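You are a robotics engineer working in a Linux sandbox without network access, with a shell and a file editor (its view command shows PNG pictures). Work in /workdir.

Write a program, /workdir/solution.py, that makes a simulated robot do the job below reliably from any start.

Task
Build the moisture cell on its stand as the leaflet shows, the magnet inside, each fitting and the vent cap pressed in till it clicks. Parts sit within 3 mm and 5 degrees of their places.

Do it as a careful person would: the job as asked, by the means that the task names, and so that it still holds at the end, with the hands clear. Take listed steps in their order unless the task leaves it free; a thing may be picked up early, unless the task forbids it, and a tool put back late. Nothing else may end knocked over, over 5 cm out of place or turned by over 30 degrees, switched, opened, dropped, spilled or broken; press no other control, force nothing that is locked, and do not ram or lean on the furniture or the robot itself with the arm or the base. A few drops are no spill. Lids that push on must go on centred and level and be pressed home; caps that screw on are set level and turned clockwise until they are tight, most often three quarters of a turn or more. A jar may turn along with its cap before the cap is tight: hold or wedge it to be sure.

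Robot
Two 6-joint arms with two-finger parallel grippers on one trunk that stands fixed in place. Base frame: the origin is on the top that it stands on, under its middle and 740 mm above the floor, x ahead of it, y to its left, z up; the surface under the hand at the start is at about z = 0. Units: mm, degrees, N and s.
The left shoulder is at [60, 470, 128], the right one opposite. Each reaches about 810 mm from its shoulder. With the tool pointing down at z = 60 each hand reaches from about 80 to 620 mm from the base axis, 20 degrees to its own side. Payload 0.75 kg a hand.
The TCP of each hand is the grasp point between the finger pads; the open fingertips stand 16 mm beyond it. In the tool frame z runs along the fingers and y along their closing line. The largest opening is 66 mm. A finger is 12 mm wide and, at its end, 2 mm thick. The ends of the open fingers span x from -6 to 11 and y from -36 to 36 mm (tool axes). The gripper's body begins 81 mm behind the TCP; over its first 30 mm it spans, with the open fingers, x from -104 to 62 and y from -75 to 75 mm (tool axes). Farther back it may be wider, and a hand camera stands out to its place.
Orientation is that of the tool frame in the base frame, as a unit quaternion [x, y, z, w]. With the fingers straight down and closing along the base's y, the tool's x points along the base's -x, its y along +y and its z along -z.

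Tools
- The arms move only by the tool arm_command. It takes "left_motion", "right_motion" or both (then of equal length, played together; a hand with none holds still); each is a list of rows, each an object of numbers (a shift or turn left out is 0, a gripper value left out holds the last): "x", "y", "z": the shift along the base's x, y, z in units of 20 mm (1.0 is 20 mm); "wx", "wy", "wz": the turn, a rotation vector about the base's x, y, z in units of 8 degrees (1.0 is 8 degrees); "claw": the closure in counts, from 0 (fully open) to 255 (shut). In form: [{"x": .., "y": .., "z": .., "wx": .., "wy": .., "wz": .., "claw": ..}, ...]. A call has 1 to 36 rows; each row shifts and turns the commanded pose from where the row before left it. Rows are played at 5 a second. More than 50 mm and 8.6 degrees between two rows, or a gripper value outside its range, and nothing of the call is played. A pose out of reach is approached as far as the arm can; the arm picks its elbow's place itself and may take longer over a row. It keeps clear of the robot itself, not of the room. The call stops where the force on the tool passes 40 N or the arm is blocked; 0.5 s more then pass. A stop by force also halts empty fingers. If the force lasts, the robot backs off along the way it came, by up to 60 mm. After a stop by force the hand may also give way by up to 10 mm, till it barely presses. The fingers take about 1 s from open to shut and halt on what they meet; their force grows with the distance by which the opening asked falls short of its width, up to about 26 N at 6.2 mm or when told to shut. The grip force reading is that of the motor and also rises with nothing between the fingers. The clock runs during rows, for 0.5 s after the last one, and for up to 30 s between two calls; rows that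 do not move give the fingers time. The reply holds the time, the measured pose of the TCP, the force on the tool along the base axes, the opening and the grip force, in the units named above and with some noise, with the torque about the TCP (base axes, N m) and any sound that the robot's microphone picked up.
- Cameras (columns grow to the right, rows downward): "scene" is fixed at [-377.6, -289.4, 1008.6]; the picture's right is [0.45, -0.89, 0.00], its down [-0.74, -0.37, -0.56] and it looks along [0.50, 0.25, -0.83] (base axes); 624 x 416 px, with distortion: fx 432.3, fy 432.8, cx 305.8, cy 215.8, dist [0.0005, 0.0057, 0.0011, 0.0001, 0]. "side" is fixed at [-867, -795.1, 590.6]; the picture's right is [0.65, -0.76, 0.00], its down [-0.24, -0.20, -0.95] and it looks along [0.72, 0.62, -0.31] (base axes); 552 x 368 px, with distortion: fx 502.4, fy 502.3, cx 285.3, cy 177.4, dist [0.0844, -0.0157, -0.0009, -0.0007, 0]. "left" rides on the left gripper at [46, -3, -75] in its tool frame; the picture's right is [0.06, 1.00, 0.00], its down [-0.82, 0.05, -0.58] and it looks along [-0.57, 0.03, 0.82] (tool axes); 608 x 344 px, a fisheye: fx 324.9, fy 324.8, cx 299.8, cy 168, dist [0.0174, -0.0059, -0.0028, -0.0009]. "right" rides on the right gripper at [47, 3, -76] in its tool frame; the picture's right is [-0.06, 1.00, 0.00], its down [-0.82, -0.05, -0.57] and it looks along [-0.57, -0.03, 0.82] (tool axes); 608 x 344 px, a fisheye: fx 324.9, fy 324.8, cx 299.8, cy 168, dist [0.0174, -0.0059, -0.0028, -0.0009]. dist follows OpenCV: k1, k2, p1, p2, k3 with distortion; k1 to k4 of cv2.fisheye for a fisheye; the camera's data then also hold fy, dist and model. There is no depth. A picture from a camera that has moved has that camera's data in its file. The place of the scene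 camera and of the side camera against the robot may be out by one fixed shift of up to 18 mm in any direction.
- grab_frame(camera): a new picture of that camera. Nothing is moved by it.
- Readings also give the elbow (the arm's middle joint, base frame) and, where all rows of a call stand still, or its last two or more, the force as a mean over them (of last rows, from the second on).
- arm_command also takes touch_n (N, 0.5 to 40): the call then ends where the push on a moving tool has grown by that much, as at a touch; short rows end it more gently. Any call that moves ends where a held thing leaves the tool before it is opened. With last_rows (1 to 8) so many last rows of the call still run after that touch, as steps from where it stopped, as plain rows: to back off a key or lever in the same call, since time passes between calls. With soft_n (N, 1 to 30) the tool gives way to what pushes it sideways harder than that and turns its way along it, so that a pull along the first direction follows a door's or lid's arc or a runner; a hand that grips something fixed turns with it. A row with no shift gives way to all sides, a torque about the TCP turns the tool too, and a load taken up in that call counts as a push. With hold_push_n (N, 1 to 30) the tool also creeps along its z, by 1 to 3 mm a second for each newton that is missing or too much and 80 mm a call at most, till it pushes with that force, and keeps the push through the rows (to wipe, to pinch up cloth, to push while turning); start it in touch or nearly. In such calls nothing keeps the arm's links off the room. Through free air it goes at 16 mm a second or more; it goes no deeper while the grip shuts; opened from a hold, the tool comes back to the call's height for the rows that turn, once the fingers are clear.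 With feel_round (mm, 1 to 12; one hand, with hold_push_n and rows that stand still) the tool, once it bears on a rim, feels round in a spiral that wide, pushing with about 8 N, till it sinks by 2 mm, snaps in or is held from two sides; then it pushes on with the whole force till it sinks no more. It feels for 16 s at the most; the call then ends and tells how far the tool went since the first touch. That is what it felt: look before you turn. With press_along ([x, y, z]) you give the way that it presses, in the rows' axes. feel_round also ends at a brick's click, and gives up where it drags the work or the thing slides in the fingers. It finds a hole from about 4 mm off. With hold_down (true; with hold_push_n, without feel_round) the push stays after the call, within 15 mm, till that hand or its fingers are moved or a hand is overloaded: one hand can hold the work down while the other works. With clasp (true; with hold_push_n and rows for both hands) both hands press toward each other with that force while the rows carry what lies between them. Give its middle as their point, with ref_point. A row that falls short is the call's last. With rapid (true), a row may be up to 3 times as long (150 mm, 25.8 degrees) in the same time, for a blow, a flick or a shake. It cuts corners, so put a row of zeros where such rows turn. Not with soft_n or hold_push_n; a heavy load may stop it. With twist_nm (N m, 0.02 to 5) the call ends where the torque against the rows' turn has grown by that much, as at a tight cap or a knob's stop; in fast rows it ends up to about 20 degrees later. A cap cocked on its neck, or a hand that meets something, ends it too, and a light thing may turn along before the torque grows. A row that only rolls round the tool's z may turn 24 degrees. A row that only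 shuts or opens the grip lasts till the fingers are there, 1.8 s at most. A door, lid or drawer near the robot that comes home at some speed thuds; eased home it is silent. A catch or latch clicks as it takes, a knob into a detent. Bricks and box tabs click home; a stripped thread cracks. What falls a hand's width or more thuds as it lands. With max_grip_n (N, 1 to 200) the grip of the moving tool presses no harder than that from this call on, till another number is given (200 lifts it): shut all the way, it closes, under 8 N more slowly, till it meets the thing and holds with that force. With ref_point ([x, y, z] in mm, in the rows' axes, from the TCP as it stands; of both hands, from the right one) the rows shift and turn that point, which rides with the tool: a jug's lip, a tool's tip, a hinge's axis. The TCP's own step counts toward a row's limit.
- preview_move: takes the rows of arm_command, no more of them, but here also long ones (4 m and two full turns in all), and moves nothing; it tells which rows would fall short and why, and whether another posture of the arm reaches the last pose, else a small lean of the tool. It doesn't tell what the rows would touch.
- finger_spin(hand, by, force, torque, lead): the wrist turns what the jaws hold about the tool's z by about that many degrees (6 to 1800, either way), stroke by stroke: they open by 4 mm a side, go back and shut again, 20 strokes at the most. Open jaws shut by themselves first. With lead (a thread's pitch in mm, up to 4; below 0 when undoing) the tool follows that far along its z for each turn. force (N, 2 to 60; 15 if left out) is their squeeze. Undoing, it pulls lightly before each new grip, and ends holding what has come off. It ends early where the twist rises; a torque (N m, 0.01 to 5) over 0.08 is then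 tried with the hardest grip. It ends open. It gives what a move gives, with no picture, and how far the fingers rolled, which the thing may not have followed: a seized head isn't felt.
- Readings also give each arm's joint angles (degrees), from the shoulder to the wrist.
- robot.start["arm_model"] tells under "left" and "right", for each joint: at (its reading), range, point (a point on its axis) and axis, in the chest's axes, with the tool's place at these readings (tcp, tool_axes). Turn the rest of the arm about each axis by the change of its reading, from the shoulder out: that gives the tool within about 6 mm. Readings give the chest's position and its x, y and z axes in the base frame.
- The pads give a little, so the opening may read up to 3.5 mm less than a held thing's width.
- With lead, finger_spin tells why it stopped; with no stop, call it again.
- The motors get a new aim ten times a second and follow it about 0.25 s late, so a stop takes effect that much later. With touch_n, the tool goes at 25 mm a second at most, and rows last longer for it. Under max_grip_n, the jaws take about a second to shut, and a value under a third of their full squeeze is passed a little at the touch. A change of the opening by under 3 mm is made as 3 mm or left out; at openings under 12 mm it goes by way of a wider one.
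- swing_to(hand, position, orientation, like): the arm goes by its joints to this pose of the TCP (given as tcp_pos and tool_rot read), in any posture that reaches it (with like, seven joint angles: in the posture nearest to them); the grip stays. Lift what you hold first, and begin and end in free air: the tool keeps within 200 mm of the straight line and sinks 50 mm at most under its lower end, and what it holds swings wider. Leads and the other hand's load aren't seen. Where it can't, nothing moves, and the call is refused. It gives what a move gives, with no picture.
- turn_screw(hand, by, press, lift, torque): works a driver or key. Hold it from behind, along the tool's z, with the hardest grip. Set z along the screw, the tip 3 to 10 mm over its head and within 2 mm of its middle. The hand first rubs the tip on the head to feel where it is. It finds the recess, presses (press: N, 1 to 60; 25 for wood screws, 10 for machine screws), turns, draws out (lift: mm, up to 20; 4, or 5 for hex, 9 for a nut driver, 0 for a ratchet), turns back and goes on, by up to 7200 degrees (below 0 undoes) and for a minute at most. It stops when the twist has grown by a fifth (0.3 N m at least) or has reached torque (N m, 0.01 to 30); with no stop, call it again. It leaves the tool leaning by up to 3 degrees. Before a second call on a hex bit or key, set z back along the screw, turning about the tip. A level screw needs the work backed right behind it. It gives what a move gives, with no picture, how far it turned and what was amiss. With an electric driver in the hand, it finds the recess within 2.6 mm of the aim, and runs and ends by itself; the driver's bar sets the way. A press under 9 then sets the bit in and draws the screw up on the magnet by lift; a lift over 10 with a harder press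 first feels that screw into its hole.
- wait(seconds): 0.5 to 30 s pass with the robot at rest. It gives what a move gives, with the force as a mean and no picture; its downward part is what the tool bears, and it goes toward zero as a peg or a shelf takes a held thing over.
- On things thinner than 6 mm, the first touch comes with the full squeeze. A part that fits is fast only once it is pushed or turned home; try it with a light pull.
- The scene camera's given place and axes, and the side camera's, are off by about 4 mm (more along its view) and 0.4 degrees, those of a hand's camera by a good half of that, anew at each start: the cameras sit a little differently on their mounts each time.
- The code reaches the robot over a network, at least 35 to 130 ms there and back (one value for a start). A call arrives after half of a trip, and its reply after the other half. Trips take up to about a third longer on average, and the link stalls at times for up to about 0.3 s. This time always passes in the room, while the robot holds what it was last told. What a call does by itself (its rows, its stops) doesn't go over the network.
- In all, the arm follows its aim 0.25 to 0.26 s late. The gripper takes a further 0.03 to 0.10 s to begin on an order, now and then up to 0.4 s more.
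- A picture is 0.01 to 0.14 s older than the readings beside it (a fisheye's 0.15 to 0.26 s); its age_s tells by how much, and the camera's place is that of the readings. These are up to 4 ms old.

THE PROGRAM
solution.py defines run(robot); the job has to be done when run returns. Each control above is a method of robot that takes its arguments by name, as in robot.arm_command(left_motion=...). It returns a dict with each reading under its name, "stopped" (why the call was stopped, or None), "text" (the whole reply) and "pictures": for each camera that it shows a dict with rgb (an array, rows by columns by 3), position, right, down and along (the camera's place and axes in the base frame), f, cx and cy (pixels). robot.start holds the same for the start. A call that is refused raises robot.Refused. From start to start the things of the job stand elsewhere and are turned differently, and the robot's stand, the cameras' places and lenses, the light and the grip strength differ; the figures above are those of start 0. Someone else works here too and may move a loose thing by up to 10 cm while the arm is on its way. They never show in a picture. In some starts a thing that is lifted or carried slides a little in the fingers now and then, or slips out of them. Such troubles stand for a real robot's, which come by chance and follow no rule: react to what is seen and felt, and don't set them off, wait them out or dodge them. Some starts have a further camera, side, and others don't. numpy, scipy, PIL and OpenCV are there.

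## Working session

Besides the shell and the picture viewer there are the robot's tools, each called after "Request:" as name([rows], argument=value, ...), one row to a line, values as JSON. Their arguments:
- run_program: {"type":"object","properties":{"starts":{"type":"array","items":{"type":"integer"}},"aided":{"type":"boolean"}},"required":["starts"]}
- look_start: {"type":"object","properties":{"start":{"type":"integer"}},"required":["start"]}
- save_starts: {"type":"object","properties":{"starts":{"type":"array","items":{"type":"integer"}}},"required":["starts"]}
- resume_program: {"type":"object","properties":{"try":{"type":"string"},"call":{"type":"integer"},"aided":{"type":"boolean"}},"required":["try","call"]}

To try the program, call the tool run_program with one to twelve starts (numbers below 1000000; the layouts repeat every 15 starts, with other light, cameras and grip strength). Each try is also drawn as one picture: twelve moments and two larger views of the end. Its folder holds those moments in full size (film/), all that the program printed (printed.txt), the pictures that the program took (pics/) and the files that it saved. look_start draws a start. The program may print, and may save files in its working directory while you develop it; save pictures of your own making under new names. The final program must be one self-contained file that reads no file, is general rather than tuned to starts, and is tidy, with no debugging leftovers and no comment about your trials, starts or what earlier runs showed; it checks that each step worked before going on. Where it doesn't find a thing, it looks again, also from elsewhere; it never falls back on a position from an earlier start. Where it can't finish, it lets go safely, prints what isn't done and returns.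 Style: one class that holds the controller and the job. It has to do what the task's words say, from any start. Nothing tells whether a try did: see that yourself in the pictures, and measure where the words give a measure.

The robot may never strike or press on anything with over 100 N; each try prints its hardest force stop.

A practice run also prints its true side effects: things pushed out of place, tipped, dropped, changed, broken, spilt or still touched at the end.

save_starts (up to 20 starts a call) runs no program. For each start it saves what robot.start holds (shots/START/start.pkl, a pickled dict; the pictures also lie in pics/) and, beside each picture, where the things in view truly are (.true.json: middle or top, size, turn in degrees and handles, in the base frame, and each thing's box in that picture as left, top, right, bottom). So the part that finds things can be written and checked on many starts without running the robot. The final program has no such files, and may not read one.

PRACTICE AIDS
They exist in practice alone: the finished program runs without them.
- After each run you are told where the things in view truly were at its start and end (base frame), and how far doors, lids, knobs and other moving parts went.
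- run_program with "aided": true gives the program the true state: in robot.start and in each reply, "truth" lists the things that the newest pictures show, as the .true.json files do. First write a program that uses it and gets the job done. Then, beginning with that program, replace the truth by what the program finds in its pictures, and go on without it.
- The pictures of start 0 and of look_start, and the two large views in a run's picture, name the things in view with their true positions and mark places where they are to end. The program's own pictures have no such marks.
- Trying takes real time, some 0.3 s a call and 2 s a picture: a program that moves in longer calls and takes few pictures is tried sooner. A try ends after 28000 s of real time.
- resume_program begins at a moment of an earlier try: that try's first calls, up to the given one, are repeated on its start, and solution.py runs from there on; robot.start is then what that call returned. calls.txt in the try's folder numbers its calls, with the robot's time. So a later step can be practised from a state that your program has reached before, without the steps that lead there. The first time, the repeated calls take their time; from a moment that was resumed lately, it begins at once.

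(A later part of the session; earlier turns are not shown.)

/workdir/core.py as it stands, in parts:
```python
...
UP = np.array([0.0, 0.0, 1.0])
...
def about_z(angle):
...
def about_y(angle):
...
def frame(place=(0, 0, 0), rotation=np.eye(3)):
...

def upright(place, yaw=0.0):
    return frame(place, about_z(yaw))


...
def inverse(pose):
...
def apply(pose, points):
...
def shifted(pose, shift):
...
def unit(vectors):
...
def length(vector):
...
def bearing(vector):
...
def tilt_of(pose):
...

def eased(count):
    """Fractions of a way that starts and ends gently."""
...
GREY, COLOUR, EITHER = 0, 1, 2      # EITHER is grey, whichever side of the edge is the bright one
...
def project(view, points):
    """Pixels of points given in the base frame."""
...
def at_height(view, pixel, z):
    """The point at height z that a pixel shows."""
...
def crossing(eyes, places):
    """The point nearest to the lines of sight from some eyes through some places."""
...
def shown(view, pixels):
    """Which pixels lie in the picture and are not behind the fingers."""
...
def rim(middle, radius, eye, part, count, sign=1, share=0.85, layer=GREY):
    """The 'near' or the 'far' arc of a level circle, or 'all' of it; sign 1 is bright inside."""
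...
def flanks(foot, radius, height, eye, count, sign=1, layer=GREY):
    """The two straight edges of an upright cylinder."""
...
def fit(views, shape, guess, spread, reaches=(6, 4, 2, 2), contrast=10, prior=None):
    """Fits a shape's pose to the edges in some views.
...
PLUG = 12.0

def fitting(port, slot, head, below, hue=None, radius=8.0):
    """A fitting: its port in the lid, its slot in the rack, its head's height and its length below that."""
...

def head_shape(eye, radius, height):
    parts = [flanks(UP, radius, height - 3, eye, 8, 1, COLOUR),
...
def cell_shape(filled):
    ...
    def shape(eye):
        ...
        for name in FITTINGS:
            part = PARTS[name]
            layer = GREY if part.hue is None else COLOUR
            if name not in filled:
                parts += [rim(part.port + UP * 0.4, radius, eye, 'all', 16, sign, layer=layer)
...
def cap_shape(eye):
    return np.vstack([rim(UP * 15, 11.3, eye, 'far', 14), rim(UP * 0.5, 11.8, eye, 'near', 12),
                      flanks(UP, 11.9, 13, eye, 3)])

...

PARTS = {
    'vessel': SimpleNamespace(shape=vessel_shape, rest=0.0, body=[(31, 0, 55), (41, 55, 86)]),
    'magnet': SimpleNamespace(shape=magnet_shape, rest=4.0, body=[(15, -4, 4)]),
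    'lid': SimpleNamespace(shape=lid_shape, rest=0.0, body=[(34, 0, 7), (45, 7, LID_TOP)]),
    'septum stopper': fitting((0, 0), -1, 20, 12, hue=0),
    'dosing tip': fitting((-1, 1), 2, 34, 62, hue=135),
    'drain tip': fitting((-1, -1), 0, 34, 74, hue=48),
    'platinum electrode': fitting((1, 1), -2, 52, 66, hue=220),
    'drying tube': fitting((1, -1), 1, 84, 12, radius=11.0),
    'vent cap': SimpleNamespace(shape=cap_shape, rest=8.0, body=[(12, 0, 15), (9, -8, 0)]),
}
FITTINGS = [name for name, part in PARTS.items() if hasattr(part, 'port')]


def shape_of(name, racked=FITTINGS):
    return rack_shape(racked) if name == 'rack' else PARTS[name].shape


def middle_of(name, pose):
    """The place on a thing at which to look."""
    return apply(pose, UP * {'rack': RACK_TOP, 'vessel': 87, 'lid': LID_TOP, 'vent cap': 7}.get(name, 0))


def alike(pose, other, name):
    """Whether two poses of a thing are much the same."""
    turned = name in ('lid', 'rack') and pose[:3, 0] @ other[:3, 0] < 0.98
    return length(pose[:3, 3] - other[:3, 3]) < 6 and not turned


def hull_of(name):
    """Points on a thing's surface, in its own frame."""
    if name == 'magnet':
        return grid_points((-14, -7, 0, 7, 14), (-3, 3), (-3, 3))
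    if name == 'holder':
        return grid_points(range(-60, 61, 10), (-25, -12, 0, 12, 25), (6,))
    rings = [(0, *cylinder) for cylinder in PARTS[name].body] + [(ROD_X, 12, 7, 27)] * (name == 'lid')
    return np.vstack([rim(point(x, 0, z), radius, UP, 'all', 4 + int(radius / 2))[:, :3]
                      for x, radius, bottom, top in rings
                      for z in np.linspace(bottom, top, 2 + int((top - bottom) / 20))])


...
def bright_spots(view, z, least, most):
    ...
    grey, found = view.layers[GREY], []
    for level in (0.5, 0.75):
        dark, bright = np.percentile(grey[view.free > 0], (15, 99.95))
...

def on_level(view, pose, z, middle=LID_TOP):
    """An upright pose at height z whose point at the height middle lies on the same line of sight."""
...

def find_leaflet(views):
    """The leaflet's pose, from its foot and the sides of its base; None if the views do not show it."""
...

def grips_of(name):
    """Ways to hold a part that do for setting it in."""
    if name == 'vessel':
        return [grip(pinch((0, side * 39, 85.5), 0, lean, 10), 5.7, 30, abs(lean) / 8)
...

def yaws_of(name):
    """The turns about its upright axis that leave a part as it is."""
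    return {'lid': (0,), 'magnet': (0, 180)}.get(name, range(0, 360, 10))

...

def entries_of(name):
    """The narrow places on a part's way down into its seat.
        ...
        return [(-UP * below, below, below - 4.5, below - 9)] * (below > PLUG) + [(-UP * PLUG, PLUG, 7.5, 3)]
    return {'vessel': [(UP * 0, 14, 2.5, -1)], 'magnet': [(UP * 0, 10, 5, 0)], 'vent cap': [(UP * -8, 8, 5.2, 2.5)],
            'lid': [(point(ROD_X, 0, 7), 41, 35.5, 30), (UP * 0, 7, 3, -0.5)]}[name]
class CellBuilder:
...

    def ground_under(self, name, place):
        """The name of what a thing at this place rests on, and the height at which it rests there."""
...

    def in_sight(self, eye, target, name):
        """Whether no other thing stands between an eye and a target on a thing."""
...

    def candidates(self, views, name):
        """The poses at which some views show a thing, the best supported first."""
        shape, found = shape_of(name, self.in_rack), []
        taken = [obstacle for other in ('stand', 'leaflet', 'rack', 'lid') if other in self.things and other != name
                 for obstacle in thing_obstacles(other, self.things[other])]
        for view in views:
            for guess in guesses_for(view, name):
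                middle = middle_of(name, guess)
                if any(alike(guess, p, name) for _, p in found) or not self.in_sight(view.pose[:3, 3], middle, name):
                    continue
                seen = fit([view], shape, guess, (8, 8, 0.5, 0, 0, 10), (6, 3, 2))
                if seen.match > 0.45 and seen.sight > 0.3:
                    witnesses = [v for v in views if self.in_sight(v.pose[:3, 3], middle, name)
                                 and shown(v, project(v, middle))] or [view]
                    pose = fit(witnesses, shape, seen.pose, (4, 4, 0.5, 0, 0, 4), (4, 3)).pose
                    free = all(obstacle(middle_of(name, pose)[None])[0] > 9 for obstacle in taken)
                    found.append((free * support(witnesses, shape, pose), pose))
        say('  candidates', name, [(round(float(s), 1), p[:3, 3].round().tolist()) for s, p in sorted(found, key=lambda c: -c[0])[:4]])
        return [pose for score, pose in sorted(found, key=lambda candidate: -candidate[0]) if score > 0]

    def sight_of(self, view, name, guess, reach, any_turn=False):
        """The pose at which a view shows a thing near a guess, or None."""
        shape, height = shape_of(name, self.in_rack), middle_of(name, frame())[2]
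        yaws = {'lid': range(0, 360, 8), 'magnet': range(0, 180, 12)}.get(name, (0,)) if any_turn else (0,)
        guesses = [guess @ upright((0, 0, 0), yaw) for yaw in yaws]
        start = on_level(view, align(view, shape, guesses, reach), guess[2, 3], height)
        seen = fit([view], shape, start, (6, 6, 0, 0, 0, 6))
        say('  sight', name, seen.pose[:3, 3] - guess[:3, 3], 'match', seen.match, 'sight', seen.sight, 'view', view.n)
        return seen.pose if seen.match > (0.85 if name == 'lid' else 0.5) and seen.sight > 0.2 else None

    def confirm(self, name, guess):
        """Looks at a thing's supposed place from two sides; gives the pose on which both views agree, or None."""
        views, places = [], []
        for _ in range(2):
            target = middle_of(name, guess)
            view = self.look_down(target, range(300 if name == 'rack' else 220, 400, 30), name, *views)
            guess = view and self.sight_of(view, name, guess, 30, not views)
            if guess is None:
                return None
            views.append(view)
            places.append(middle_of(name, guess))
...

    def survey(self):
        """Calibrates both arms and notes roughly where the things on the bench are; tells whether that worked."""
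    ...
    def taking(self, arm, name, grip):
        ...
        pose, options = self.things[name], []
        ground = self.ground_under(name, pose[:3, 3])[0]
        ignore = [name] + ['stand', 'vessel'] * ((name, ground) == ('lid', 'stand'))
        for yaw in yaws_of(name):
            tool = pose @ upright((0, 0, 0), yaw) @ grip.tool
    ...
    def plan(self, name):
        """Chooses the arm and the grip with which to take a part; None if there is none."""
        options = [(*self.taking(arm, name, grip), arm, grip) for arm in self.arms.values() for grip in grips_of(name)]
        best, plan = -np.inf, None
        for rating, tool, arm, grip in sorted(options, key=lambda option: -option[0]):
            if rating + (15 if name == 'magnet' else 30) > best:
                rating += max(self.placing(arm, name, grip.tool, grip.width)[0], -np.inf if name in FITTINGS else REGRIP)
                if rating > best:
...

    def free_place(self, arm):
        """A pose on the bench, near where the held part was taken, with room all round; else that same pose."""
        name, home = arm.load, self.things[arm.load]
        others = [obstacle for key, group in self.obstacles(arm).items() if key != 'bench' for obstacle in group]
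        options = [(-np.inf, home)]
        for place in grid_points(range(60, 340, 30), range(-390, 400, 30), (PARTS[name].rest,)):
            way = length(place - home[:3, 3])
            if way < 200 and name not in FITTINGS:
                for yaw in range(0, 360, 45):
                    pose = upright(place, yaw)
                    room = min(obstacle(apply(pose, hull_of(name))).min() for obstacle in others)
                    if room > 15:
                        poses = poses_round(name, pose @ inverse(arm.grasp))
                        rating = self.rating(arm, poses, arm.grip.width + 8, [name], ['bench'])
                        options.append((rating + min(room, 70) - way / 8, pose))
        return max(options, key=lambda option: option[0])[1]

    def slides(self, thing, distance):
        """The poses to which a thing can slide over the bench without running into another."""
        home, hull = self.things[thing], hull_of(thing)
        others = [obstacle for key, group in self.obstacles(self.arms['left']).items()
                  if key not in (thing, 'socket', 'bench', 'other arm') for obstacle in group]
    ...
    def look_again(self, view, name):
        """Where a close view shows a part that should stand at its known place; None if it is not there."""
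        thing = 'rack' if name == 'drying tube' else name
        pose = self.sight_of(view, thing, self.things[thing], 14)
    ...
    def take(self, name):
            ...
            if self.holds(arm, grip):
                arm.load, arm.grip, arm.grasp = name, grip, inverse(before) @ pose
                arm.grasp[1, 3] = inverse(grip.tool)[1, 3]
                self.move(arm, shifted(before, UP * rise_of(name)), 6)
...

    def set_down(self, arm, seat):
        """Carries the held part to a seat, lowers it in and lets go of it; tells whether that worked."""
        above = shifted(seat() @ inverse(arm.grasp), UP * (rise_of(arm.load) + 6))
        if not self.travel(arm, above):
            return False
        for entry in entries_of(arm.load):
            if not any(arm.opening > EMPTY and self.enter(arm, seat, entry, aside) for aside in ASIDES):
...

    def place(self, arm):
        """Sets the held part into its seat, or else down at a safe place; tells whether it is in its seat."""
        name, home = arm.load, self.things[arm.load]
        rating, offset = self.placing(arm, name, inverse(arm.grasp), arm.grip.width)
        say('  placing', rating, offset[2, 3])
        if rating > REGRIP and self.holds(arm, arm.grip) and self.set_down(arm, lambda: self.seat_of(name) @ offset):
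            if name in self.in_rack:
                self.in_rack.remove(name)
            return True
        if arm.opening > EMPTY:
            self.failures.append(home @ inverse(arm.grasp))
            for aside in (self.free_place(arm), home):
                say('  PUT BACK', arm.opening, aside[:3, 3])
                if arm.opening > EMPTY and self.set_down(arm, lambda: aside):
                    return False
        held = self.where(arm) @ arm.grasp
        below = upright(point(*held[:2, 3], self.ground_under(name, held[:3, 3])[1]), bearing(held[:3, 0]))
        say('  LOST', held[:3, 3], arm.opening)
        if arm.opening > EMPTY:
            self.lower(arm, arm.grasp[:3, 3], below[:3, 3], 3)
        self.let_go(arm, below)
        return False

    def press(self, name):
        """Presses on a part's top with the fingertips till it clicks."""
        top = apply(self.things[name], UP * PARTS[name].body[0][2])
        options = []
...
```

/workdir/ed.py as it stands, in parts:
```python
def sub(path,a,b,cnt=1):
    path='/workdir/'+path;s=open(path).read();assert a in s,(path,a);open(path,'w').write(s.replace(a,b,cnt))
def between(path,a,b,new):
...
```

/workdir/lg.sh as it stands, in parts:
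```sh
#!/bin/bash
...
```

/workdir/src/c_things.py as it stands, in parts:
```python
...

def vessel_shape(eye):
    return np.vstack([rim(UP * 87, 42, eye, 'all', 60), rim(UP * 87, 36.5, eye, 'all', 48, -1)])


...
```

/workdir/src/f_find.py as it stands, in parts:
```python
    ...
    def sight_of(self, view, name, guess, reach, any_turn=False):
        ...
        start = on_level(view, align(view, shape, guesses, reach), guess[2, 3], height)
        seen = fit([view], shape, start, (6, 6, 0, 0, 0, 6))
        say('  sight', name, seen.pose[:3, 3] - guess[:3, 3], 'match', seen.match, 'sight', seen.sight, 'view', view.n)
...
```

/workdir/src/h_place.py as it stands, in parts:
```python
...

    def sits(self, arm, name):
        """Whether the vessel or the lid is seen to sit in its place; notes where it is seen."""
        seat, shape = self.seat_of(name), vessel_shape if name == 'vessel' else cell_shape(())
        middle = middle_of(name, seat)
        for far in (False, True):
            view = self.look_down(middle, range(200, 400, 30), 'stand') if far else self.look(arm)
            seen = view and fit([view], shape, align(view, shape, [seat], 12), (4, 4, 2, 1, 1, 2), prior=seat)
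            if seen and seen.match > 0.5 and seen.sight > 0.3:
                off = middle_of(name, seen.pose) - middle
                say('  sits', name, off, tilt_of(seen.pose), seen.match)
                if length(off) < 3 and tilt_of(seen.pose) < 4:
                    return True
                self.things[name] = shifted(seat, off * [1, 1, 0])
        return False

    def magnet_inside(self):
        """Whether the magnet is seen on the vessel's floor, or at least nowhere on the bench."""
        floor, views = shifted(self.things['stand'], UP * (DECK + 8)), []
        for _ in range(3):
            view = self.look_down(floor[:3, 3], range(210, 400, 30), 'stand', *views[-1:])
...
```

```bash
cd /workdir; cat > /tmp/e4.py <<'E'
import sys;sys.path.insert(0,'/workdir')
from ed import *
sub('src/c_things.py','''def vessel_shape(eye):
    return np.vstack([rim(UP * 87, 42, eye, 'all', 60), rim(UP * 87, 36.5, eye, 'all', 48, -1)])
''','''def vessel_shape(eye, layer=GREY):
    return np.vstack([rim(UP * 87, 42, eye, 'all', 60, layer=layer), rim(UP * 87, 36.5, eye, 'all', 48, -1, layer=layer)])


def shape_at_stand(name):
    """The outline of a part where it is seen against the bright stand."""
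    return {'vessel': lambda eye: vessel_shape(eye, EITHER), 'lid': cell_shape(())}.get(name, PARTS[name].shape)
''')
between('src/h_place.py','    def sits(','    def magnet_inside','''    def sits(self, arm, name):
        """Whether the vessel or the lid is seen to sit in its place; notes where it is seen."""
        seat, shape, views = self.seat_of(name), shape_at_stand(name), []
        middle = middle_of(name, seat)
        for far in (False, True, True):
            view = self.look_down(middle, range(200, 400, 30), 'stand', *views[-1:]) if far else self.look(arm)
            if view is not None:
                views.append(view)
                spread = (4, 4, 2, 1, 1, 2 * (name == 'lid'))
                seen = fit([view], shape, align(view, shape, [seat], 12), spread, contrast=6, prior=seat)
                off = middle_of(name, seen.pose) - middle
                say('  sits', name, off, tilt_of(seen.pose), seen.match)
                if seen.match > 0.4 and seen.sight > 0.3:
                    if length(off) < 3 and tilt_of(seen.pose) < 4:
                        return True
                    self.things[name] = shifted(seat, off * [1, 1, 0])
        return False

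''')
sub('src/f_find.py',"seen = fit([view], shape, start, (6, 6, 0, 0, 0, 6))","seen = fit([view], shape, start, (6, 6, 0, 0, 0, 6 * (name in ('lid', 'magnet', 'rack'))))")
E
python3 /tmp/e4.py; grep checkpoint runs/026_start31/dev.txt | head -4; cat > exp/drop.py <<'E'
def run(robot):
    b=restore(robot,'026_start31','lid');b.slid=[];info=[]
    spots={'septum stopper':(290,-90,45),'dosing tip':(330,-190,75),'drain tip':(330,-340,85),'platinum electrode':(290,10,80),'drying tube':(250,-420,25),'vent cap':(140,-120,50)}
    for name,p in spots.items():
        b.tag=name;b.failures=[]
        arm=b.take(name)
        if arm is None: continue
        opts=[upright(p,y)@frame(rotation=about_y(25 if name!='vent cap' else 50))@inverse(arm.grasp) for y in range(0,360,20)]
        T=max(opts,key=lambda T:b.rating(arm,[T],30,[name],[]))
        say('drop',name,b.travel(arm,T));b.open_to(arm,50);arm.load=None;b.things[name]=upright((*p[:2],8))
        if name in b.in_rack: b.in_rack.remove(name)
        b.move(arm,shifted(b.where(arm),UP*60));b.note(b.robot.wait(seconds=3))
    pickle.dump(b.things,open('things.pkl','wb'))
    checkpoint(b,'dropped')
    b.tag='far'
    for p in ((280,-60),(300,-200),(300,-370),(150,-130)): b.look_down(point(*p,0))
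    tr=dict(b.robot.truth)
    for name in spots:
        t=tr.get(name);say(name,t)
        if t:
            b.tag=name;c=np.array(t['centre'],float);v=b.look_down(c,range(220,400,30),name);b.look_down(c,range(220,400,30),name,v)
    pickle.dump(b.robot.truth,open('truth.pkl','wb'))
E
python3 build.py dev drop
```

```text
== checkpoint survey 57 t 138.1 real 220.71
== checkpoint vessel 95 t 203.6 real 288.37
== checkpoint magnet 132 t 277.9 real 347.85
== checkpoint lid 187 t 364.6 real 423.66
```

Request:
resume_program(try="026_start31", call=187, aided=true)

```text
start 31: the program ran to its end; ended at 761 s after 172 calls; force stops 1, the hardest at 41 N; side effects: none; picture: runs/027_start31/film.png
truly, at the start (base frame, mm): titration vessel middle [162.0, 133.0, 43.0], turned -59.0 degrees; cell lid middle [39.0, 287.0, 14.0], turned 179.0 degrees; stirring magnet middle [-3.0, -192.0, 4.0], turned 91.0 degrees; septum stopper middle [169.0, -194.0, 96.0], turned 82.0 degrees; dosing tip middle [153.0, -306.0, 78.0], turned 82.0 degrees; drain tip middle [163.0, -231.0, 72.0], turned 82.0 degrees; platinum electrode middle [174.0, -157.0, 85.0], turned 82.0 degrees; drying tube middle [158.0, -269.0, 128.0], turned 82.0 degrees; vent cap middle [246.0, -259.0, 12.0], turned 63.0 degrees; fitting holder middle [163.0, -231.0, 46.0], turned -98.0 degrees; leaflet middle [451.0, 220.0, 133.0], turned -70.0 degrees; small parts holder middle [60.0, -225.0, 11.0], turned -90.0 degrees; bottle cap middle [725.0, 507.0, 227.0], turned -93.0 degrees
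truly, at the end (base frame, mm): titration vessel middle [155.0, -1.0, 105.0], turned -67.0 degrees; cell lid middle [172.0, -1.0, 154.0], turned -90.0 degrees; stirring magnet middle [154.0, 8.0, 70.0], turned 114.0 degrees; septum stopper middle [307.0, -114.0, 8.0], turned 24.0 degrees; dosing tip middle [343.0, -159.0, 8.0], turned 107.0 degrees; drain tip middle [344.0, -327.0, 8.0], turned 103.0 degrees; platinum electrode middle [318.0, -11.0, 8.0], turned 14.0 degrees; drying tube middle [312.0, -419.0, 11.0], turned -89.0 degrees; vent cap middle [26.0, -151.0, 12.0], turned -65.0 degrees; small parts holder middle [60.0, -225.0, 11.0], turned -90.0 degrees; fitting holder middle [163.0, -228.0, 46.0], turned -98.0 degrees; leaflet middle [451.0, 220.0, 133.0], turned -70.0 degrees
```

```bash
cd /workdir; ./lg.sh 027 | grep -v "sight\|holder \[\|low \|confirm\|T MOVED" | cut -c1-330 | tail -32; python3 - <<'E'
from off import *
V=load('027');tr=pickle.load(open(rundir('027')+'/truth.pkl','rb'))
k=min(v.n for v in V if v.tag=='far')
T=[tile(v,s=.77) for v in V[k:k+4]]
mont(T,2,'/workdir/v/a.png')
mont([tile(v,s=1.6,at=np.array(tr[v.tag]['centre'],float),size=170) for v in V[k+4:]],6)
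E
```

```text
plan septum stopper right 49.93 [ 70.2  -7.0 120.0  -1.4  64.5 -10.0] lean 0.0 16.0
  grip miss [ 1.0  1.0  1.6  0.5 -0.8 -0.0] moved [ 0.1  0.1  0.1  0.0  0.0  0.0] op 14.6
drop septum stopper True
plan dosing tip right 57.66 [ 56.1 -40.9 145.5   6.0  59.6 -27.0] lean 15.0 16.0
  grip miss [ 0.5  0.1  1.7 -0.3 -0.7  0.2] moved [ 0.4 -0.0  0.4 -0.1  0.1  0.0] op 14.6
drop dosing tip True
plan drain tip right 54.62 [ 72.4  -5.7 118.1  -6.5  79.3 163.3] lean 15.0 16.0
  grip miss [-0.2  0.5 -0.3 -0.1 -0.3  0.2] moved [-0.1 -0.1  1.2  0.2 -0.3 -0.1] op 14.3
drop drain tip True
plan platinum electrode right 60.94 [ 71.5 -11.6 120.5  -1.1  53.6   0.9] lean 15.0 16.0
  grip miss [-0.3  0.0  1.4 -0.3  0.0 -0.2] moved [ 0.6  0.0  1.8  0.2 -0.0 -0.0] op 14.3
drop platinum electrode True
plan drying tube right 60.87 [ 64.4 -35.5 132.9   0.8  65.3  -6.7] lean 15.0 22.0
  grip miss [ 0.7  0.6  1.1 -0.6  0.0  0.4] moved [ 0.1 -0.1  0.1  0.1  0.1 -0.0] op 20.8
drop drying tube True
plan vent cap right 53.18 [  40.8    3.3  129.2   14.8   53.2 -125.6] lean 15.0 24
  grip miss [ 0.4  0.0 -0.4  0.2 -0.1  0.5] moved [-1.4 -0.4  0.8  0.2 -0.5 -0.0] op 22.6
   call 322 {} {'stopped': 'stopped in row 12 (right hand): the force on the tool passed its limit at 41 N (the readings are from after the stop); the commanded pose is now the measured one', 'stopped in row 12 (right hand)': 'the force on the tool passed its limit at 41 N (the readings are from after the stop); the commanded po
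drop vent cap False
== checkpoint dropped 326 t 690.0 real 472.37
septum stopper {'name': 'septum stopper', 'centre': [307.0, -114.0, 8.0], 'size': [16.0, 16.0, 32.0], 'yaw': 24.0, 'tilt': 90, 'foot_top_z': [-3.0, 19.0]}
dosing tip {'name': 'dosing tip', 'centre': [343.0, -159.0, 8.0], 'size': [16.0, 16.0, 96.0], 'yaw': 107.0, 'tilt': 90, 'foot_top_z': [-2.0, 18.0]}
drain tip {'name': 'drain tip', 'centre': [344.0, -327.0, 8.0], 'size': [16.0, 16.0, 108.0], 'yaw': 103.0, 'tilt': 90, 'foot_top_z': [-4.0, 19.0]}
platinum electrode {'name': 'platinum electrode', 'centre': [318.0, -11.0, 8.0], 'size': [16.0, 16.0, 118.0], 'yaw': 14.0, 'tilt': 90, 'foot_top_z': [-2.0, 18.0]}
drying tube {'name': 'drying tube', 'centre': [312.0, -419.0, 11.0], 'size': [22.0, 22.0, 96.0], 'yaw': -89.0, 'tilt': 90, 'foot_top_z': [0.0, 22.0]}
vent cap {'name': 'vent cap', 'centre': [26.0, -151.0, 12.0], 'size': [24.0, 24.0, 23.0], 'yaw': -65.0, 'tilt': 180, 'foot_top_z': [0.0, 23.0]}
```

View /workdir/v/m.png

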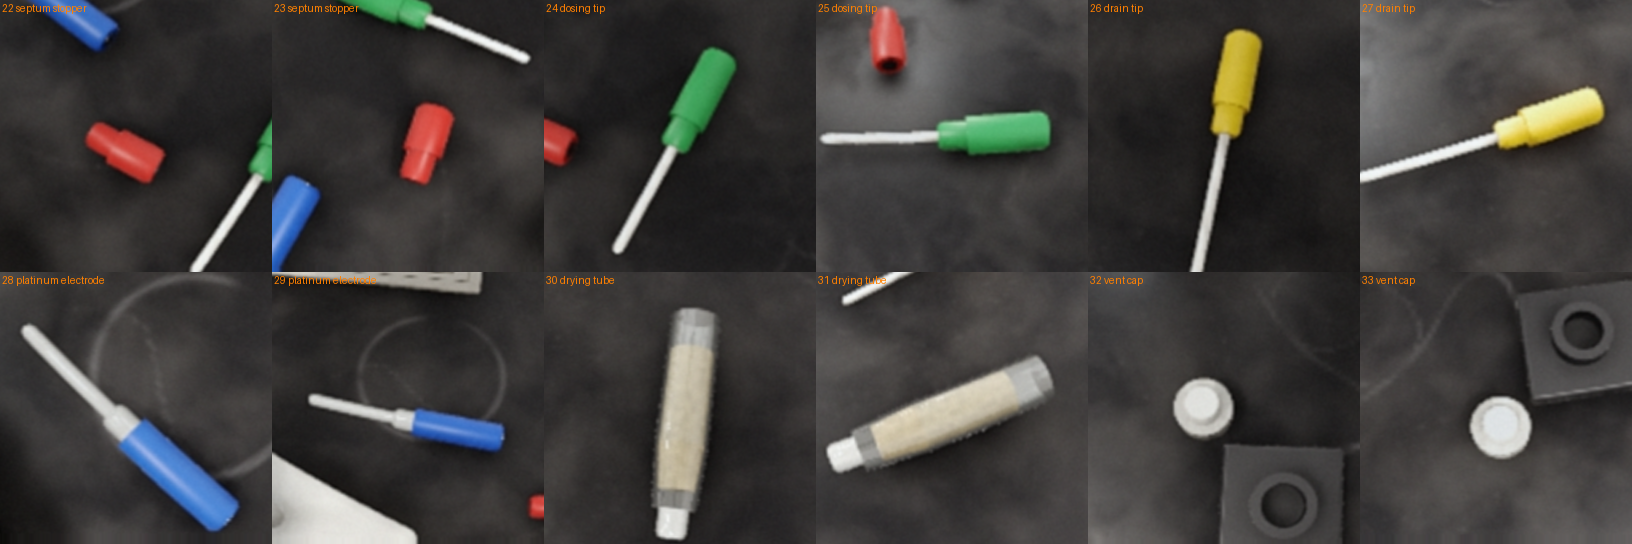

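View /workdir/v/a.png

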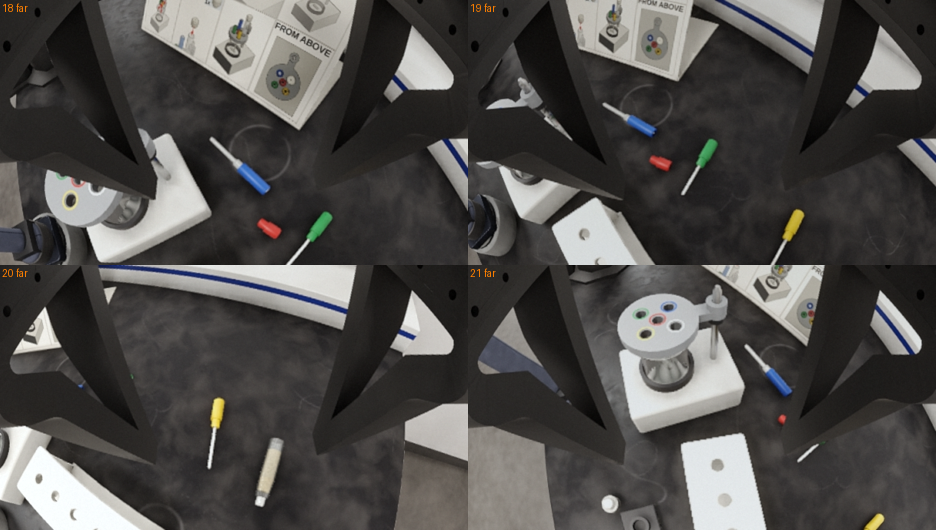

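```bash
cd /workdir
cat > /tmp/e5.py <<'E'
import sys;sys.path.insert(0,'/workdir')
from ed import *
G='src/a_geom.py';C='src/c_things.py';F='src/f_find.py';H='src/g_handle.py';P='src/h_place.py'
sub(G,'''def upright(place, yaw=0.0):
    return frame(place, about_z(yaw))
''','''def upright(place, yaw=0.0, tilt=0.0):
    """The pose of a thing that stands, or with a tilt of 90 or 180 degrees lies or is turned over."""
    return frame(place, about_z(yaw) @ about_y(tilt))
''')
sub(G,'''def eased(count):''','''def stance_of(pose):
    """The tilt to the nearest 90 degrees."""
    return 90 * round(tilt_of(pose) / 90)


def levelled(pose):
    return upright(pose[:3, 3], bearing(pose[:3, 2 if stance_of(pose) == 90 else 0]), stance_of(pose))


def eased(count):''')
between(C,'def fitting(port','def head_shape','''def fitting(port, slot, head, below, hue=None, radius=8.0, stem=2.0):
    """A fitting: its port in the lid, its slot in the rack, its head's height and its length below that."""
    return SimpleNamespace(
        port=point(*(16.26 * np.array(port)), LID_TOP), slot=point(slot * RACK_PITCH, 0, RACK_TOP),
        head=head, below=below, hue=hue, radius=radius,
        shape=tube_shape if hue is None else lambda eye: head_shape(eye, radius - 0.25, head),
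        body=[(radius, 0, head), (6, -PLUG, 0)] + [(stem, -below, -PLUG)] * (below > PLUG))


def fallen_shape(name):
    """The outline of a fitting or of the cap that lies on its side or stands on its head."""
    body, coloured = PARTS[name].body, name in FITTINGS and PARTS[name].hue is not None
    layers = [COLOUR if coloured else GREY, COLOUR if coloured and name != 'platinum electrode' else GREY, GREY]

    def end(eye, z, radius, outward, layer):
        rows = rim(UP * z, radius - 0.5, eye, 'far' if (eye[2] - z) * outward > 0 else 'near', 8, 1, 0.6, layer)
        rows[:, 3:6] += UP * outward
        return rows

    def shape(eye):
        radius, _, top = body[0]
        if unit(eye)[2] < -0.75:
            return np.vstack([rim(UP * 0, radius, eye, 'far', 14, layer=layers[0]), end(eye, top, radius, 1, layers[0])])
        sides = [flanks(UP * (low + 1), r - 0.2, high - low - 2, eye, 3 + int((high - low) / 6), 1, layer)
                 for (r, low, high), layer in zip(body, layers)]
        return np.vstack(sides + [end(eye, top, radius, 1, layers[0]),
                                  end(eye, body[-1][1], body[-1][0], -1, layers[len(body) - 1])])
    return shape


''')
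sub(C,'''    return np.vstack([rim(UP * 15, 11.3, eye, 'far', 14), rim(UP * 0.5, 11.8, eye, 'near', 12),
                      flanks(UP, 11.9, 13, eye, 3)])''','''    return np.vstack([rim(UP * 15, 11.3, eye, 'far', 14), rim(UP * 0.5, 11.8, eye, 'near', 12),
                      flanks(UP, 11.9, 13, eye, 3), rim(UP * 15, 1.3, eye, 'all', 8, -1)])''')
between(C,"PARTS = {","def hull_of(",'''PARTS = {
    'vessel': SimpleNamespace(shape=vessel_shape, body=[(31, 0, 55), (41, 55, 86)]),
    'magnet': SimpleNamespace(shape=magnet_shape, body=[(15, -4, 4)]),
    'lid': SimpleNamespace(shape=lid_shape, body=[(34, 0, 7), (45, 7, LID_TOP)]),
    'septum stopper': fitting((0, 0), -1, 20, 12, hue=0),
    'dosing tip': fitting((-1, 1), 2, 34, 62, hue=135),
    'drain tip': fitting((-1, -1), 0, 34, 74, hue=48),
    'platinum electrode': fitting((1, 1), -2, 52, 66, hue=220, stem=3.0),
    'drying tube': fitting((1, -1), 1, 84, 12, radius=11.0),
    'vent cap': SimpleNamespace(shape=cap_shape, body=[(12, 0, 15), (7.5, -8, 0)]),
}
FITTINGS = [name for name, part in PARTS.items() if hasattr(part, 'port')]


def shape_of(name, pose, racked):
    """The outline of a thing in the way that it stands or lies."""
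    if name == 'rack':
        return rack_shape(racked)
    return fallen_shape(name) if stance_of(pose) else PARTS[name].shape


def rest_of(name, tilt):
    """The height of a thing's frame over what it stands or lies on."""
    if name not in PARTS:
        return 0.0
    body = PARTS[name].body
    return {0: -min(bottom for _, bottom, _ in body), 90: body[0][0], 180: body[0][2]}[tilt]


def middle_of(name, pose):
    """The place on a thing at which to look."""
    heights = {'rack': RACK_TOP, 'vessel': 87, 'lid': LID_TOP, 'magnet': 0, 'drying tube': 36 if stance_of(pose) else 84}
    return apply(pose, UP * heights[name] if name in heights else UP * PARTS[name].body[0][2] / 2)


def resting(name, place, yaw, tilt, level=0.0):
    """The pose of a thing that rests at a level with its middle over a place."""
    pose = upright(UP * (level + rest_of(name, tilt)), yaw, tilt)
    return shifted(pose, (place - middle_of(name, pose)) * [1, 1, 0])


def turns_of(name, tilt):
    """The yaws at which a thing looks different."""
    if name == 'magnet':
        return range(0, 180, 12)
    return range(0, 360, 8) if name in ('lid', 'rack') or tilt == 90 else (0,)


def tilts_of(name):
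    """The ways in which a loose thing may be found on the bench."""
    return (0, 90, 180) if name in ('septum stopper', 'vent cap') else (90,) if name in FITTINGS else (0,)


def freedom(name, pose, across, up, yaw):
    """The expected errors of a resting thing's place, height and yaw, as shifts and turns in its own axes."""
    vertical = abs(pose[2, :3]) > 0.7
    return np.r_[np.where(vertical, up, across), vertical * yaw * (len(turns_of(name, stance_of(pose))) > 1)]


def alike(pose, other, name):
    """Whether two poses of a thing are much the same."""
    axis = 0 if name in ('lid', 'rack') else 2
    return length(pose[:3, 3] - other[:3, 3]) < 6 and pose[:3, axis] @ other[:3, axis] > 0.98


''')
between(C,"def on_level(","def find_leaflet(",'''def on_level(view, name, pose, like):
    """The pose, set level and moved along the line of sight to the height of another."""
    middle = at_height(view, project(view, middle_of(name, pose)), middle_of(name, like)[2])
    return shifted(levelled(pose), middle - middle_of(name, levelled(pose)))


def best_turned(view, name, place, tilt, level, reach):
    """The resting pose near a place at which a part's outline best fits a view."""
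    guesses = [resting(name, place, yaw, tilt, level) for yaw in turns_of(name, tilt)]
    return on_level(view, name, align(view, shape_of(name, guesses[0], ()), guesses, reach), guesses[0])


def guesses_for(view, name):
    """Poses at which a view may show a thing on the bench, or a small part on the holder, the stand or the rack."""
    if name == 'vessel':
        return [upright(place) for place in circles([view], 87, (42, -36.5), 2)]
    if name == 'lid':
        return [best_turned(view, name, place, 0, 0, 4) for place in circles([view], 14, (45,), 2)]
    if name == 'magnet':
        return [on_level(view, name, pose, upright(UP * z)) for pose in bright_spots(view, 4, 90, 450) for z in (4, 16)]
    if name == 'vent cap':
        return [best_turned(view, name, pose[:3, 3], tilt, 0, 4)
                for pose in bright_spots(view, 14, 220, 950) for tilt in tilts_of(name)]
    if name == 'drying tube':
        return [best_turned(view, name, pose[:3, 3], 90, 0, 12) for pose in bright_spots(view, 11, 500, 2600)]
    if name in FITTINGS:
        return [best_turned(view, name, at_height(view, pixel, level + 8), tilt, level, 10)
                for pixel in colour_spots(view, PARTS[name].hue)[:2]
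                for level in (0, DECK, RACK_TOP) for tilt in tilts_of(name)]
    top = level_rectangle(105, 35, RACK_TOP, 60)
    return rack_guesses(view) or [pose @ upright((0, 0, 0), yaw) for yaw in (0, 180)
                                  for pose in spotted([view], top, range(0, 180, 4), 2, 3.0)]


''')
sub(C,"    for level in (0.5, 0.75):","    for level in (0.35, 0.5, 0.75):")
# grips
sub(C,'''def grips_of(name):
    """Ways to hold a part that do for setting it in."""
''','''def grips_of(name, tilt):
    """Ways to take a part that stands, lies or is turned over."""
    radius, _, top = PARTS[name].body[0]
    if tilt == 90:
        return [grip(pinch((0, 0, max(top - 11, top * 0.65)), 180 * (lean < 0), lean, 12.5), 2 * radius,
                     2 * radius + 13, (abs(lean) - 50) / 4 + 4 * (lean > 0)) for lean in (-52, -62, -75, -90, 58, 72, 90)]
    if tilt == 180:
        return [grip(pinch((0, 0, top - 10.5), 0, lean, 12), 2 * radius, 2 * radius + 13, 0) for lean in (138, 144)]
''')
sub(C,'''    part = PARTS[name]
    return [grip(pinch((0, 0, max(part.head - 11, 14)), 0, lean, 9), 2 * part.radius, 2 * part.radius + 13,
                 abs(lean - 15) / 8) for lean in (0, 15, 28, 38, 48)]''','''    return [grip(pinch((0, 0, max(top - 11, 14)), 0, lean, 9), 2 * radius, 2 * radius + 13, abs(lean - 15) / 8)
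            for lean in (0, 15, 28, 38, 48)]''')
sub(C,'''def yaws_of(name):
    """The turns about its upright axis that leave a part as it is."""
    return {''','''def yaws_of(name, tilt):
    """The turns about the upright that leave a part as it is."""
    return (0,) if tilt == 90 else {''')
sub(C,"def entries_of(name):","PLAIN = [(UP * 0, 10, 5, 0)]       # as entries_of, for a part that is only set down\n\n\ndef entries_of(name):")
sub(C,"'magnet': [(UP * 0, 10, 5, 0)]","'magnet': PLAIN")
# finding
between(F,"    def ground_under(","    def in_sight(",'''    def ground_under(self, name, pose):
        """The name of what a thing at this pose rests on, and the height of its frame when it rests there."""
        rest, middle = rest_of(name, stance_of(pose)), middle_of(name, pose)
        for other, top in (('stand', DECK), ('rack', RACK_TOP), ('holder', HOLDER_TOP)):
            if other != name and other in self.things:
                if thing_obstacles(other, self.things[other])[0](point(*middle[:2], top - 1)[None])[0] < 0:
                    if other == 'rack' and name in FITTINGS and stance_of(pose) == 0:
                        return other, top
                    return other, LID_SEAT if (name, other) == ('lid', 'stand') else top + rest
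        return 'bench', rest

''')
between(F,"    def candidates(","    def survey(",'''    def candidates(self, views, name):
        """The poses at which some views show a thing, the best supported first."""
        found = []
        taken = [obstacle for other in ('stand', 'leaflet', 'rack', 'lid') if other in self.things and other != name
                 for obstacle in thing_obstacles(other, self.things[other])]
        for view in views:
            for guess in guesses_for(view, name):
                shape, middle = shape_of(name, guess, self.in_rack), middle_of(name, guess)
                if (any(alike(guess, pose, name) for _, pose in found) or not self.in_sight(view.pose[:3, 3], middle, name)
                        or guess[2, 3] > self.ground_under(name, guess)[1] + 20):
                    continue
                seen = fit([view], shape, guess, freedom(name, guess, 8, 0.5, 10), (6, 3, 2))
                if seen.match > 0.45 and seen.sight > 0.3:
                    witnesses = [v for v in views if self.in_sight(v.pose[:3, 3], middle, name)
                                 and shown(v, project(v, middle))] or [view]
                    pose = fit(witnesses, shape, seen.pose, freedom(name, guess, 4, 0.5, 4), (4, 3)).pose
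                    room = min(obstacle(middle_of(name, pose)[None])[0] for obstacle in taken)
                    found.append(((room > (5 if name in FITTINGS else 9)) * support(witnesses, shape, pose), pose))
        say('  candidates', name, [(round(float(s), 1), p[:3, 3].round().tolist(), stance_of(p)) for s, p in sorted(found, key=lambda c: -c[0])[:4]])
        return [pose for score, pose in sorted(found, key=lambda candidate: -candidate[0]) if score > 0]

    def sight_of(self, view, name, guess, reach, any_way=False):
        """The pose at which a view shows a thing near a guess, or None; with any_way, however it is turned."""
        starts = [on_level(view, name, align(view, shape_of(name, guess, self.in_rack), [guess], reach), guess)]
        if any_way and name != 'rack':
            level = guess[2, 3] - rest_of(name, stance_of(guess))
            starts += [best_turned(view, name, middle_of(name, guess), tilt, level, reach)
                       for tilt in tilts_of(name) if level > -5]
        fits = [fit([view], shape_of(name, start, self.in_rack), start, freedom(name, start, 6, 0, 6))
                for start in starts]
        seen = max(fits, key=lambda seen: seen.match - 0.12 * (stance_of(seen.pose) == 180))
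        say('  sight', name, seen.pose[:3, 3] - guess[:3, 3], stance_of(seen.pose), 'match', seen.match, 'sight', seen.sight, 'view', view.n, [round(float(f.match), 2) for f in fits])
        return seen.pose if seen.match > (0.85 if name == 'lid' else 0.5) and seen.sight > 0.2 else None

    def confirm(self, name, guess):
        """Looks at a thing's supposed place from two sides; gives the pose on which both views agree, or None."""
        views, places = [], []
        for _ in range(2):
            target = middle_of(name, guess)
            view = self.look_down(target, range(300 if name == 'rack' else 220, 400, 30), name, *views)
            guess = view and self.sight_of(view, name, guess, 30, not views)
            if guess is None:
                return None
            views.append(view)
            places.append(middle_of(name, guess))
        eyes = [view.pose[:3, 3] for view in views]
        seen = fit(views, shape_of(name, guess, self.in_rack), shifted(guess, crossing(eyes, places) - places[1]),
                   freedom(name, guess, 4, 4, 4), (4, 3, 2))
        holder = find_holder(views) if name in ('magnet', 'vent cap') else None
        if holder is not None:
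            self.put('holder', holder)
        over = seen.pose[2, 3] - self.ground_under(name, seen.pose)[1]
        say('  confirm', name, seen.pose[:3, 3], round(bearing(seen.pose[:3, 0])), stance_of(seen.pose), seen.match, 'over', over)
        if seen.match < 0.5 or not -7 < over < 15:
            return None
        sight = unit(np.mean(eyes, 0) - middle_of(name, seen.pose))
        return shifted(seen.pose, sight / sight[2] * (np.clip(over, -1, 3) / 2 - over))

    def suspects(self, name):
        """Poses at which a thing may be: where it was, then from looks round there and over the whole bench."""
        last = self.things.get(name, frame((150, 0, 0)))
        if name in FITTINGS:
            yield self.things['rack'] @ frame(PARTS[name].slot)
        if name in self.things:
            yield levelled(last)
        yield from self.hints.pop(name, ())
        near = [last[:3, 3] * [1, 1, 0] + point(x, y, 0) for x, y in ((0, 0), (0, 80), (0, -80), (80, 0), (-80, 0))]
        far = grid_points((20, 150, 280, 410), range(-400, 481, 160), (0,))
        for place in near + sorted(far, key=lambda place: length(place - near[0])):
            view = self.look_down(place)
            found = self.candidates([view], name) if view else []
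            yield from [pose for pose in found if name != 'rack' or name not in self.things
                        or pose[:3, 0] @ last[:3, 0] > 0][:2]

    def find(self, name):
        """Makes sure of a loose thing's place; tells whether it was found."""
        tried = []
        for guess in self.suspects(name):
            if sum(alike(guess, pose, name) for pose in tried) < 2:
                tried.append(guess)
                pose = self.confirm(name, guess)
                if pose is not None:
                    self.put(name, pose)
                    self.hints.pop(name, None)
                    return True
        return False

''')
# handling
sub(H,"        ground = self.ground_under(name, pose[:3, 3])[0]","        ground = self.ground_under(name, pose)[0]")
sub(H,"for yaw in yaws_of(name):","for yaw in yaws_of(name, stance_of(pose)):")
sub(H,'''        options = [(*self.taking(arm, name, grip), arm, grip) for arm in self.arms.values() for grip in grips_of(name)]
''','''        tilt = stance_of(self.things[name])
        options = [(*self.taking(arm, name, grip), arm, grip)
                   for arm in self.arms.values() for grip in grips_of(name, tilt)]
        least = -np.inf if name in self.in_rack else REGRIP
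''')
sub(H,"-np.inf if name in FITTINGS else REGRIP)","least)")
between(H,"    def free_place(","    def slides(",'''    def free_place(self, arm):
        """A pose on the bench, near where the held part was taken, with room all round; else that same pose.

        A part that was taken lying or turned over is laid on its side.
        """
        name, home = arm.load, self.things[arm.load]
        others = [obstacle for key, group in self.obstacles(arm).items() if key != 'bench' for obstacle in group]
        options, tilt = [(-np.inf, home)], min(stance_of(home), 90)
        for place in grid_points(range(60, 340, 30), range(-390, 400, 30), (0,)):
            way = length(place[:2] - home[:2, 3])
            if way < 220 and tilt in tilts_of(name) and name not in self.in_rack:
                for yaw in range(0, 360, 45):
                    pose = resting(name, place, yaw, tilt)
                    room = min(obstacle(apply(pose, hull_of(name))).min() for obstacle in others)
                    if room > 15:
                        poses = poses_round(name, pose @ inverse(arm.grasp))
                        rating = self.rating(arm, poses, arm.grip.width + 8, [name], ['bench'])
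                        options.append((rating + min(room, 70) - way / 8, pose))
        return max(options, key=lambda option: option[0])[1]

''')
sub(H,"thing = 'rack' if name == 'drying tube' else name","thing = 'rack' if name == 'drying tube' and name in self.in_rack else name")
sub(H,'''                arm.load, arm.grip, arm.grasp = name, grip, inverse(before) @ pose
''','''                self.things[name] = tool @ inverse(grip.tool)
                arm.load, arm.grip, arm.grasp = name, grip, inverse(before) @ self.things[name]
''')
sub(P,'''    def set_down(self, arm, seat):''','''    def set_down(self, arm, seat, entries):''')
sub(P,"        for entry in entries_of(arm.load):","        for entry in entries:")
between(P,'    def place(self','    def press(','''    def place(self, arm):
        """Sets the held part into its seat, or else down at a safe place; tells whether it is in its seat."""
        name, home = arm.load, self.things[arm.load]
        rating, offset = self.placing(arm, name, inverse(arm.grasp), arm.grip.width)
        say('  placing', rating, offset[2, 3])
        if rating > REGRIP and self.set_down(arm, lambda: self.seat_of(name) @ offset, entries_of(name)):
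            self.in_rack = [racked for racked in self.in_rack if racked != name]
            return True
        if arm.opening > EMPTY:
            self.failures.append(home @ inverse(arm.grasp))
            entries = entries_of(name) if self.ground_under(name, home)[0] in ('rack', 'stand') else PLAIN
            aside = self.free_place(arm)
            say('  PUT BACK', arm.opening, aside[:3, 3])
            if (aside is not home and self.set_down(arm, lambda: aside, PLAIN)
                    or self.set_down(arm, lambda: home, PLAIN if stance_of(home) else entries)):
                return False
        self.in_rack = [racked for racked in self.in_rack if racked != name]
        held = self.where(arm) @ arm.grasp
        below = shifted(levelled(held), UP * (self.ground_under(name, held)[1] - held[2, 3]))
        say('  LOST', held[:3, 3], arm.opening)
        if arm.opening > EMPTY:
            self.lower(arm, arm.grasp[:3, 3], below[:3, 3], 3)
        self.let_go(arm, below)
        return False

''')
sub(P,"        if not self.travel(arm, above):\n            return False","        if arm.opening < EMPTY or not self.travel(arm, above):\n            return False")
E
python3 /tmp/e5.py; python3 build.py; python3 lint.py core.py | grep -v "undefined say"; cat > m_fall.py <<'E'
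from m_cal4 import *
import core
core.say=lambda *a:print(*a)
V=load('027');tr=pickle.load(open(rundir('027')+'/truth.pkl','rb'));b=ck('027','dropped');b.in_rack=[]
for name in list(PARTS)[3:]:
    print('=====',name,tr[name]['centre'],tr[name]['yaw']);c=None
    for v in V[18:22]:
        t=time.time();f=b.candidates([v],name)
        if f: c=f[0]
    for v in V[22:]:
        if v.tag==name and c is not None:
            p=b.sight_of(v,name,c,30,True);print('     ',p[:3,3],p[:3,2])
E
python3 m_fall.py | cut -c1-180
```

```text
undefined checkpoint in build
no attr dev_cal 1311
never used build
===== septum stopper [307.0, -114.0, 8.0] 24.0
  candidates septum stopper [(0.6, [297.0, -112.0, 8.0], 90), (0.4, [301.0, -124.0, 20.0], 180)]
  candidates septum stopper [(0.6, [298.0, -112.0, 8.0], 90), (0.3, [294.0, -113.0, 20.0], 180)]
  candidates septum stopper []
  candidates septum stopper []
  sight septum stopper [-0.3 -0.4  0.0] 90 match 1.0 sight 1.0 view 22 [1.0, 0.38, 1.0, 0.45]
      [ 297.4 -112.4    8.0] [ 0.4 -0.9 -0.0]
  sight septum stopper [-0.3 -0.4 -0.0] 90 match 1.0 sight 1.0 view 23 [1.0, 0.48, 1.0, 0.68]
      [ 297.4 -112.5    8.0] [ 0.4 -0.9  0.0]
===== dosing tip [343.0, -159.0, 8.0] 107.0
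  candidates dosing tip [(0.5, [348.0, -157.0, 8.0], 90)]
  candidates dosing tip [(0.6, [349.0, -158.0, 8.0], 90)]
  candidates dosing tip []
  candidates dosing tip []
  sight dosing tip [-0.2  0.7 -0.0] 90 match 1.0 sight 1.0 view 24 [1.0, 1.0]
      [ 348.8 -157.2    8.0] [ 1.0  0.3 -0.0]
  sight dosing tip [ 0.1  0.9  0.0] 90 match 1.0 sight 1.0 view 25 [1.0, 1.0]
      [ 349.1 -157.0    8.0] [ 1.0  0.3 -0.0]
===== drain tip [344.0, -327.0, 8.0] 103.0
  candidates drain tip []
  candidates drain tip [(0.4, [356.0, -325.0, 8.0], 90)]
  candidates drain tip [(0.6, [356.0, -325.0, 8.0], 90)]
  candidates drain tip []
  sight drain tip [-0.3  0.4  0.0] 90 match 1.0 sight 0.8823529411764706 view 26 [1.0, 1.0]
      [ 356.2 -324.6    8.0] [ 1.0  0.2 -0.0]
  sight drain tip [ 0.2 -0.1 -0.0] 90 match 0.8235294117647058 sight 1.0 view 27 [0.82, 0.82]
      [ 356.7 -325.1    8.0] [ 1.0  0.2  0.0]
===== platinum electrode [318.0, -11.0, 8.0] 14.0
  candidates platinum electrode [(0.6, [311.0, -19.0, 8.0], 90), (0.2, [681.0, -234.0, 8.0], 90)]
  candidates platinum electrode [(0.4, [311.0, -16.0, 8.0], 90)]
  candidates platinum electrode []
  candidates platinum electrode [(0.4, [311.0, -19.0, 8.0], 90)]
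  sight platinum electrode [ 0.0 -1.0 -0.0] 90 match 1.0 sight 1.0 view 28 [1.0, 1.0]
      [311.2 -19.5   8.0] [ 0.2 -1.0  0.0]
  sight platinum electrode [ 0.2 -0.8  0.0] 90 match 1.0 sight 1.0 view 29 [1.0, 1.0]
      [311.4 -19.4   8.0] [ 0.2 -1.0 -0.0]
===== drying tube [312.0, -419.0, 11.0] -89.0
  candidates drying tube [(0.2, [370.0, -153.0, 11.0], 90)]
  candidates drying tube [(0.2, [321.0, -57.0, 11.0], 90)]
  candidates drying tube [(0.5, [269.0, -423.0, 11.0], 90)]
  candidates drying tube []
  sight drying tube [-0.1  0.4  0.0] 90 match 0.6 sight 1.0 view 30 [0.6, 0.58]
      [ 269.2 -422.9   11.0] [ 1.0  0.0  0.0]
  sight drying tube [ 0.0  0.2  0.0] 90 match 0.7 sight 1.0 view 31 [0.7, 0.7]
      [ 269.4 -423.1   11.0] [ 1.0  0.0  0.0]
===== vent cap [26.0, -151.0, 12.0] -65.0
  candidates vent cap [(0.0, [428.0, -3.0, 12.0], 90)]
  candidates vent cap []
  candidates vent cap []
  candidates vent cap [(0.4, [18.0, -148.0, 12.0], 90), (0.4, [377.0, -317.0, 12.0], 90), (0.3, [17.0, -152.0, 15.0], 180), (0.2, [19.0, -153.0, 8.0], 0)]
  sight vent cap [-0.9 -3.3  3.0] 180 match 0.7727272727272727 sight 1.0 view 32 [0.5, 0.6, 0.47, 0.77]
      [  17.5 -151.4   14.9] [-0.0  0.0 -1.0]
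  sight vent cap [-0.7 -3.9  3.0] 180 match 1.0 sight 1.0 view 33 [0.62, 0.8, 0.59, 1.0]
      [  17.6 -152.1   14.9] [-0.0  0.0 -1.0]
```

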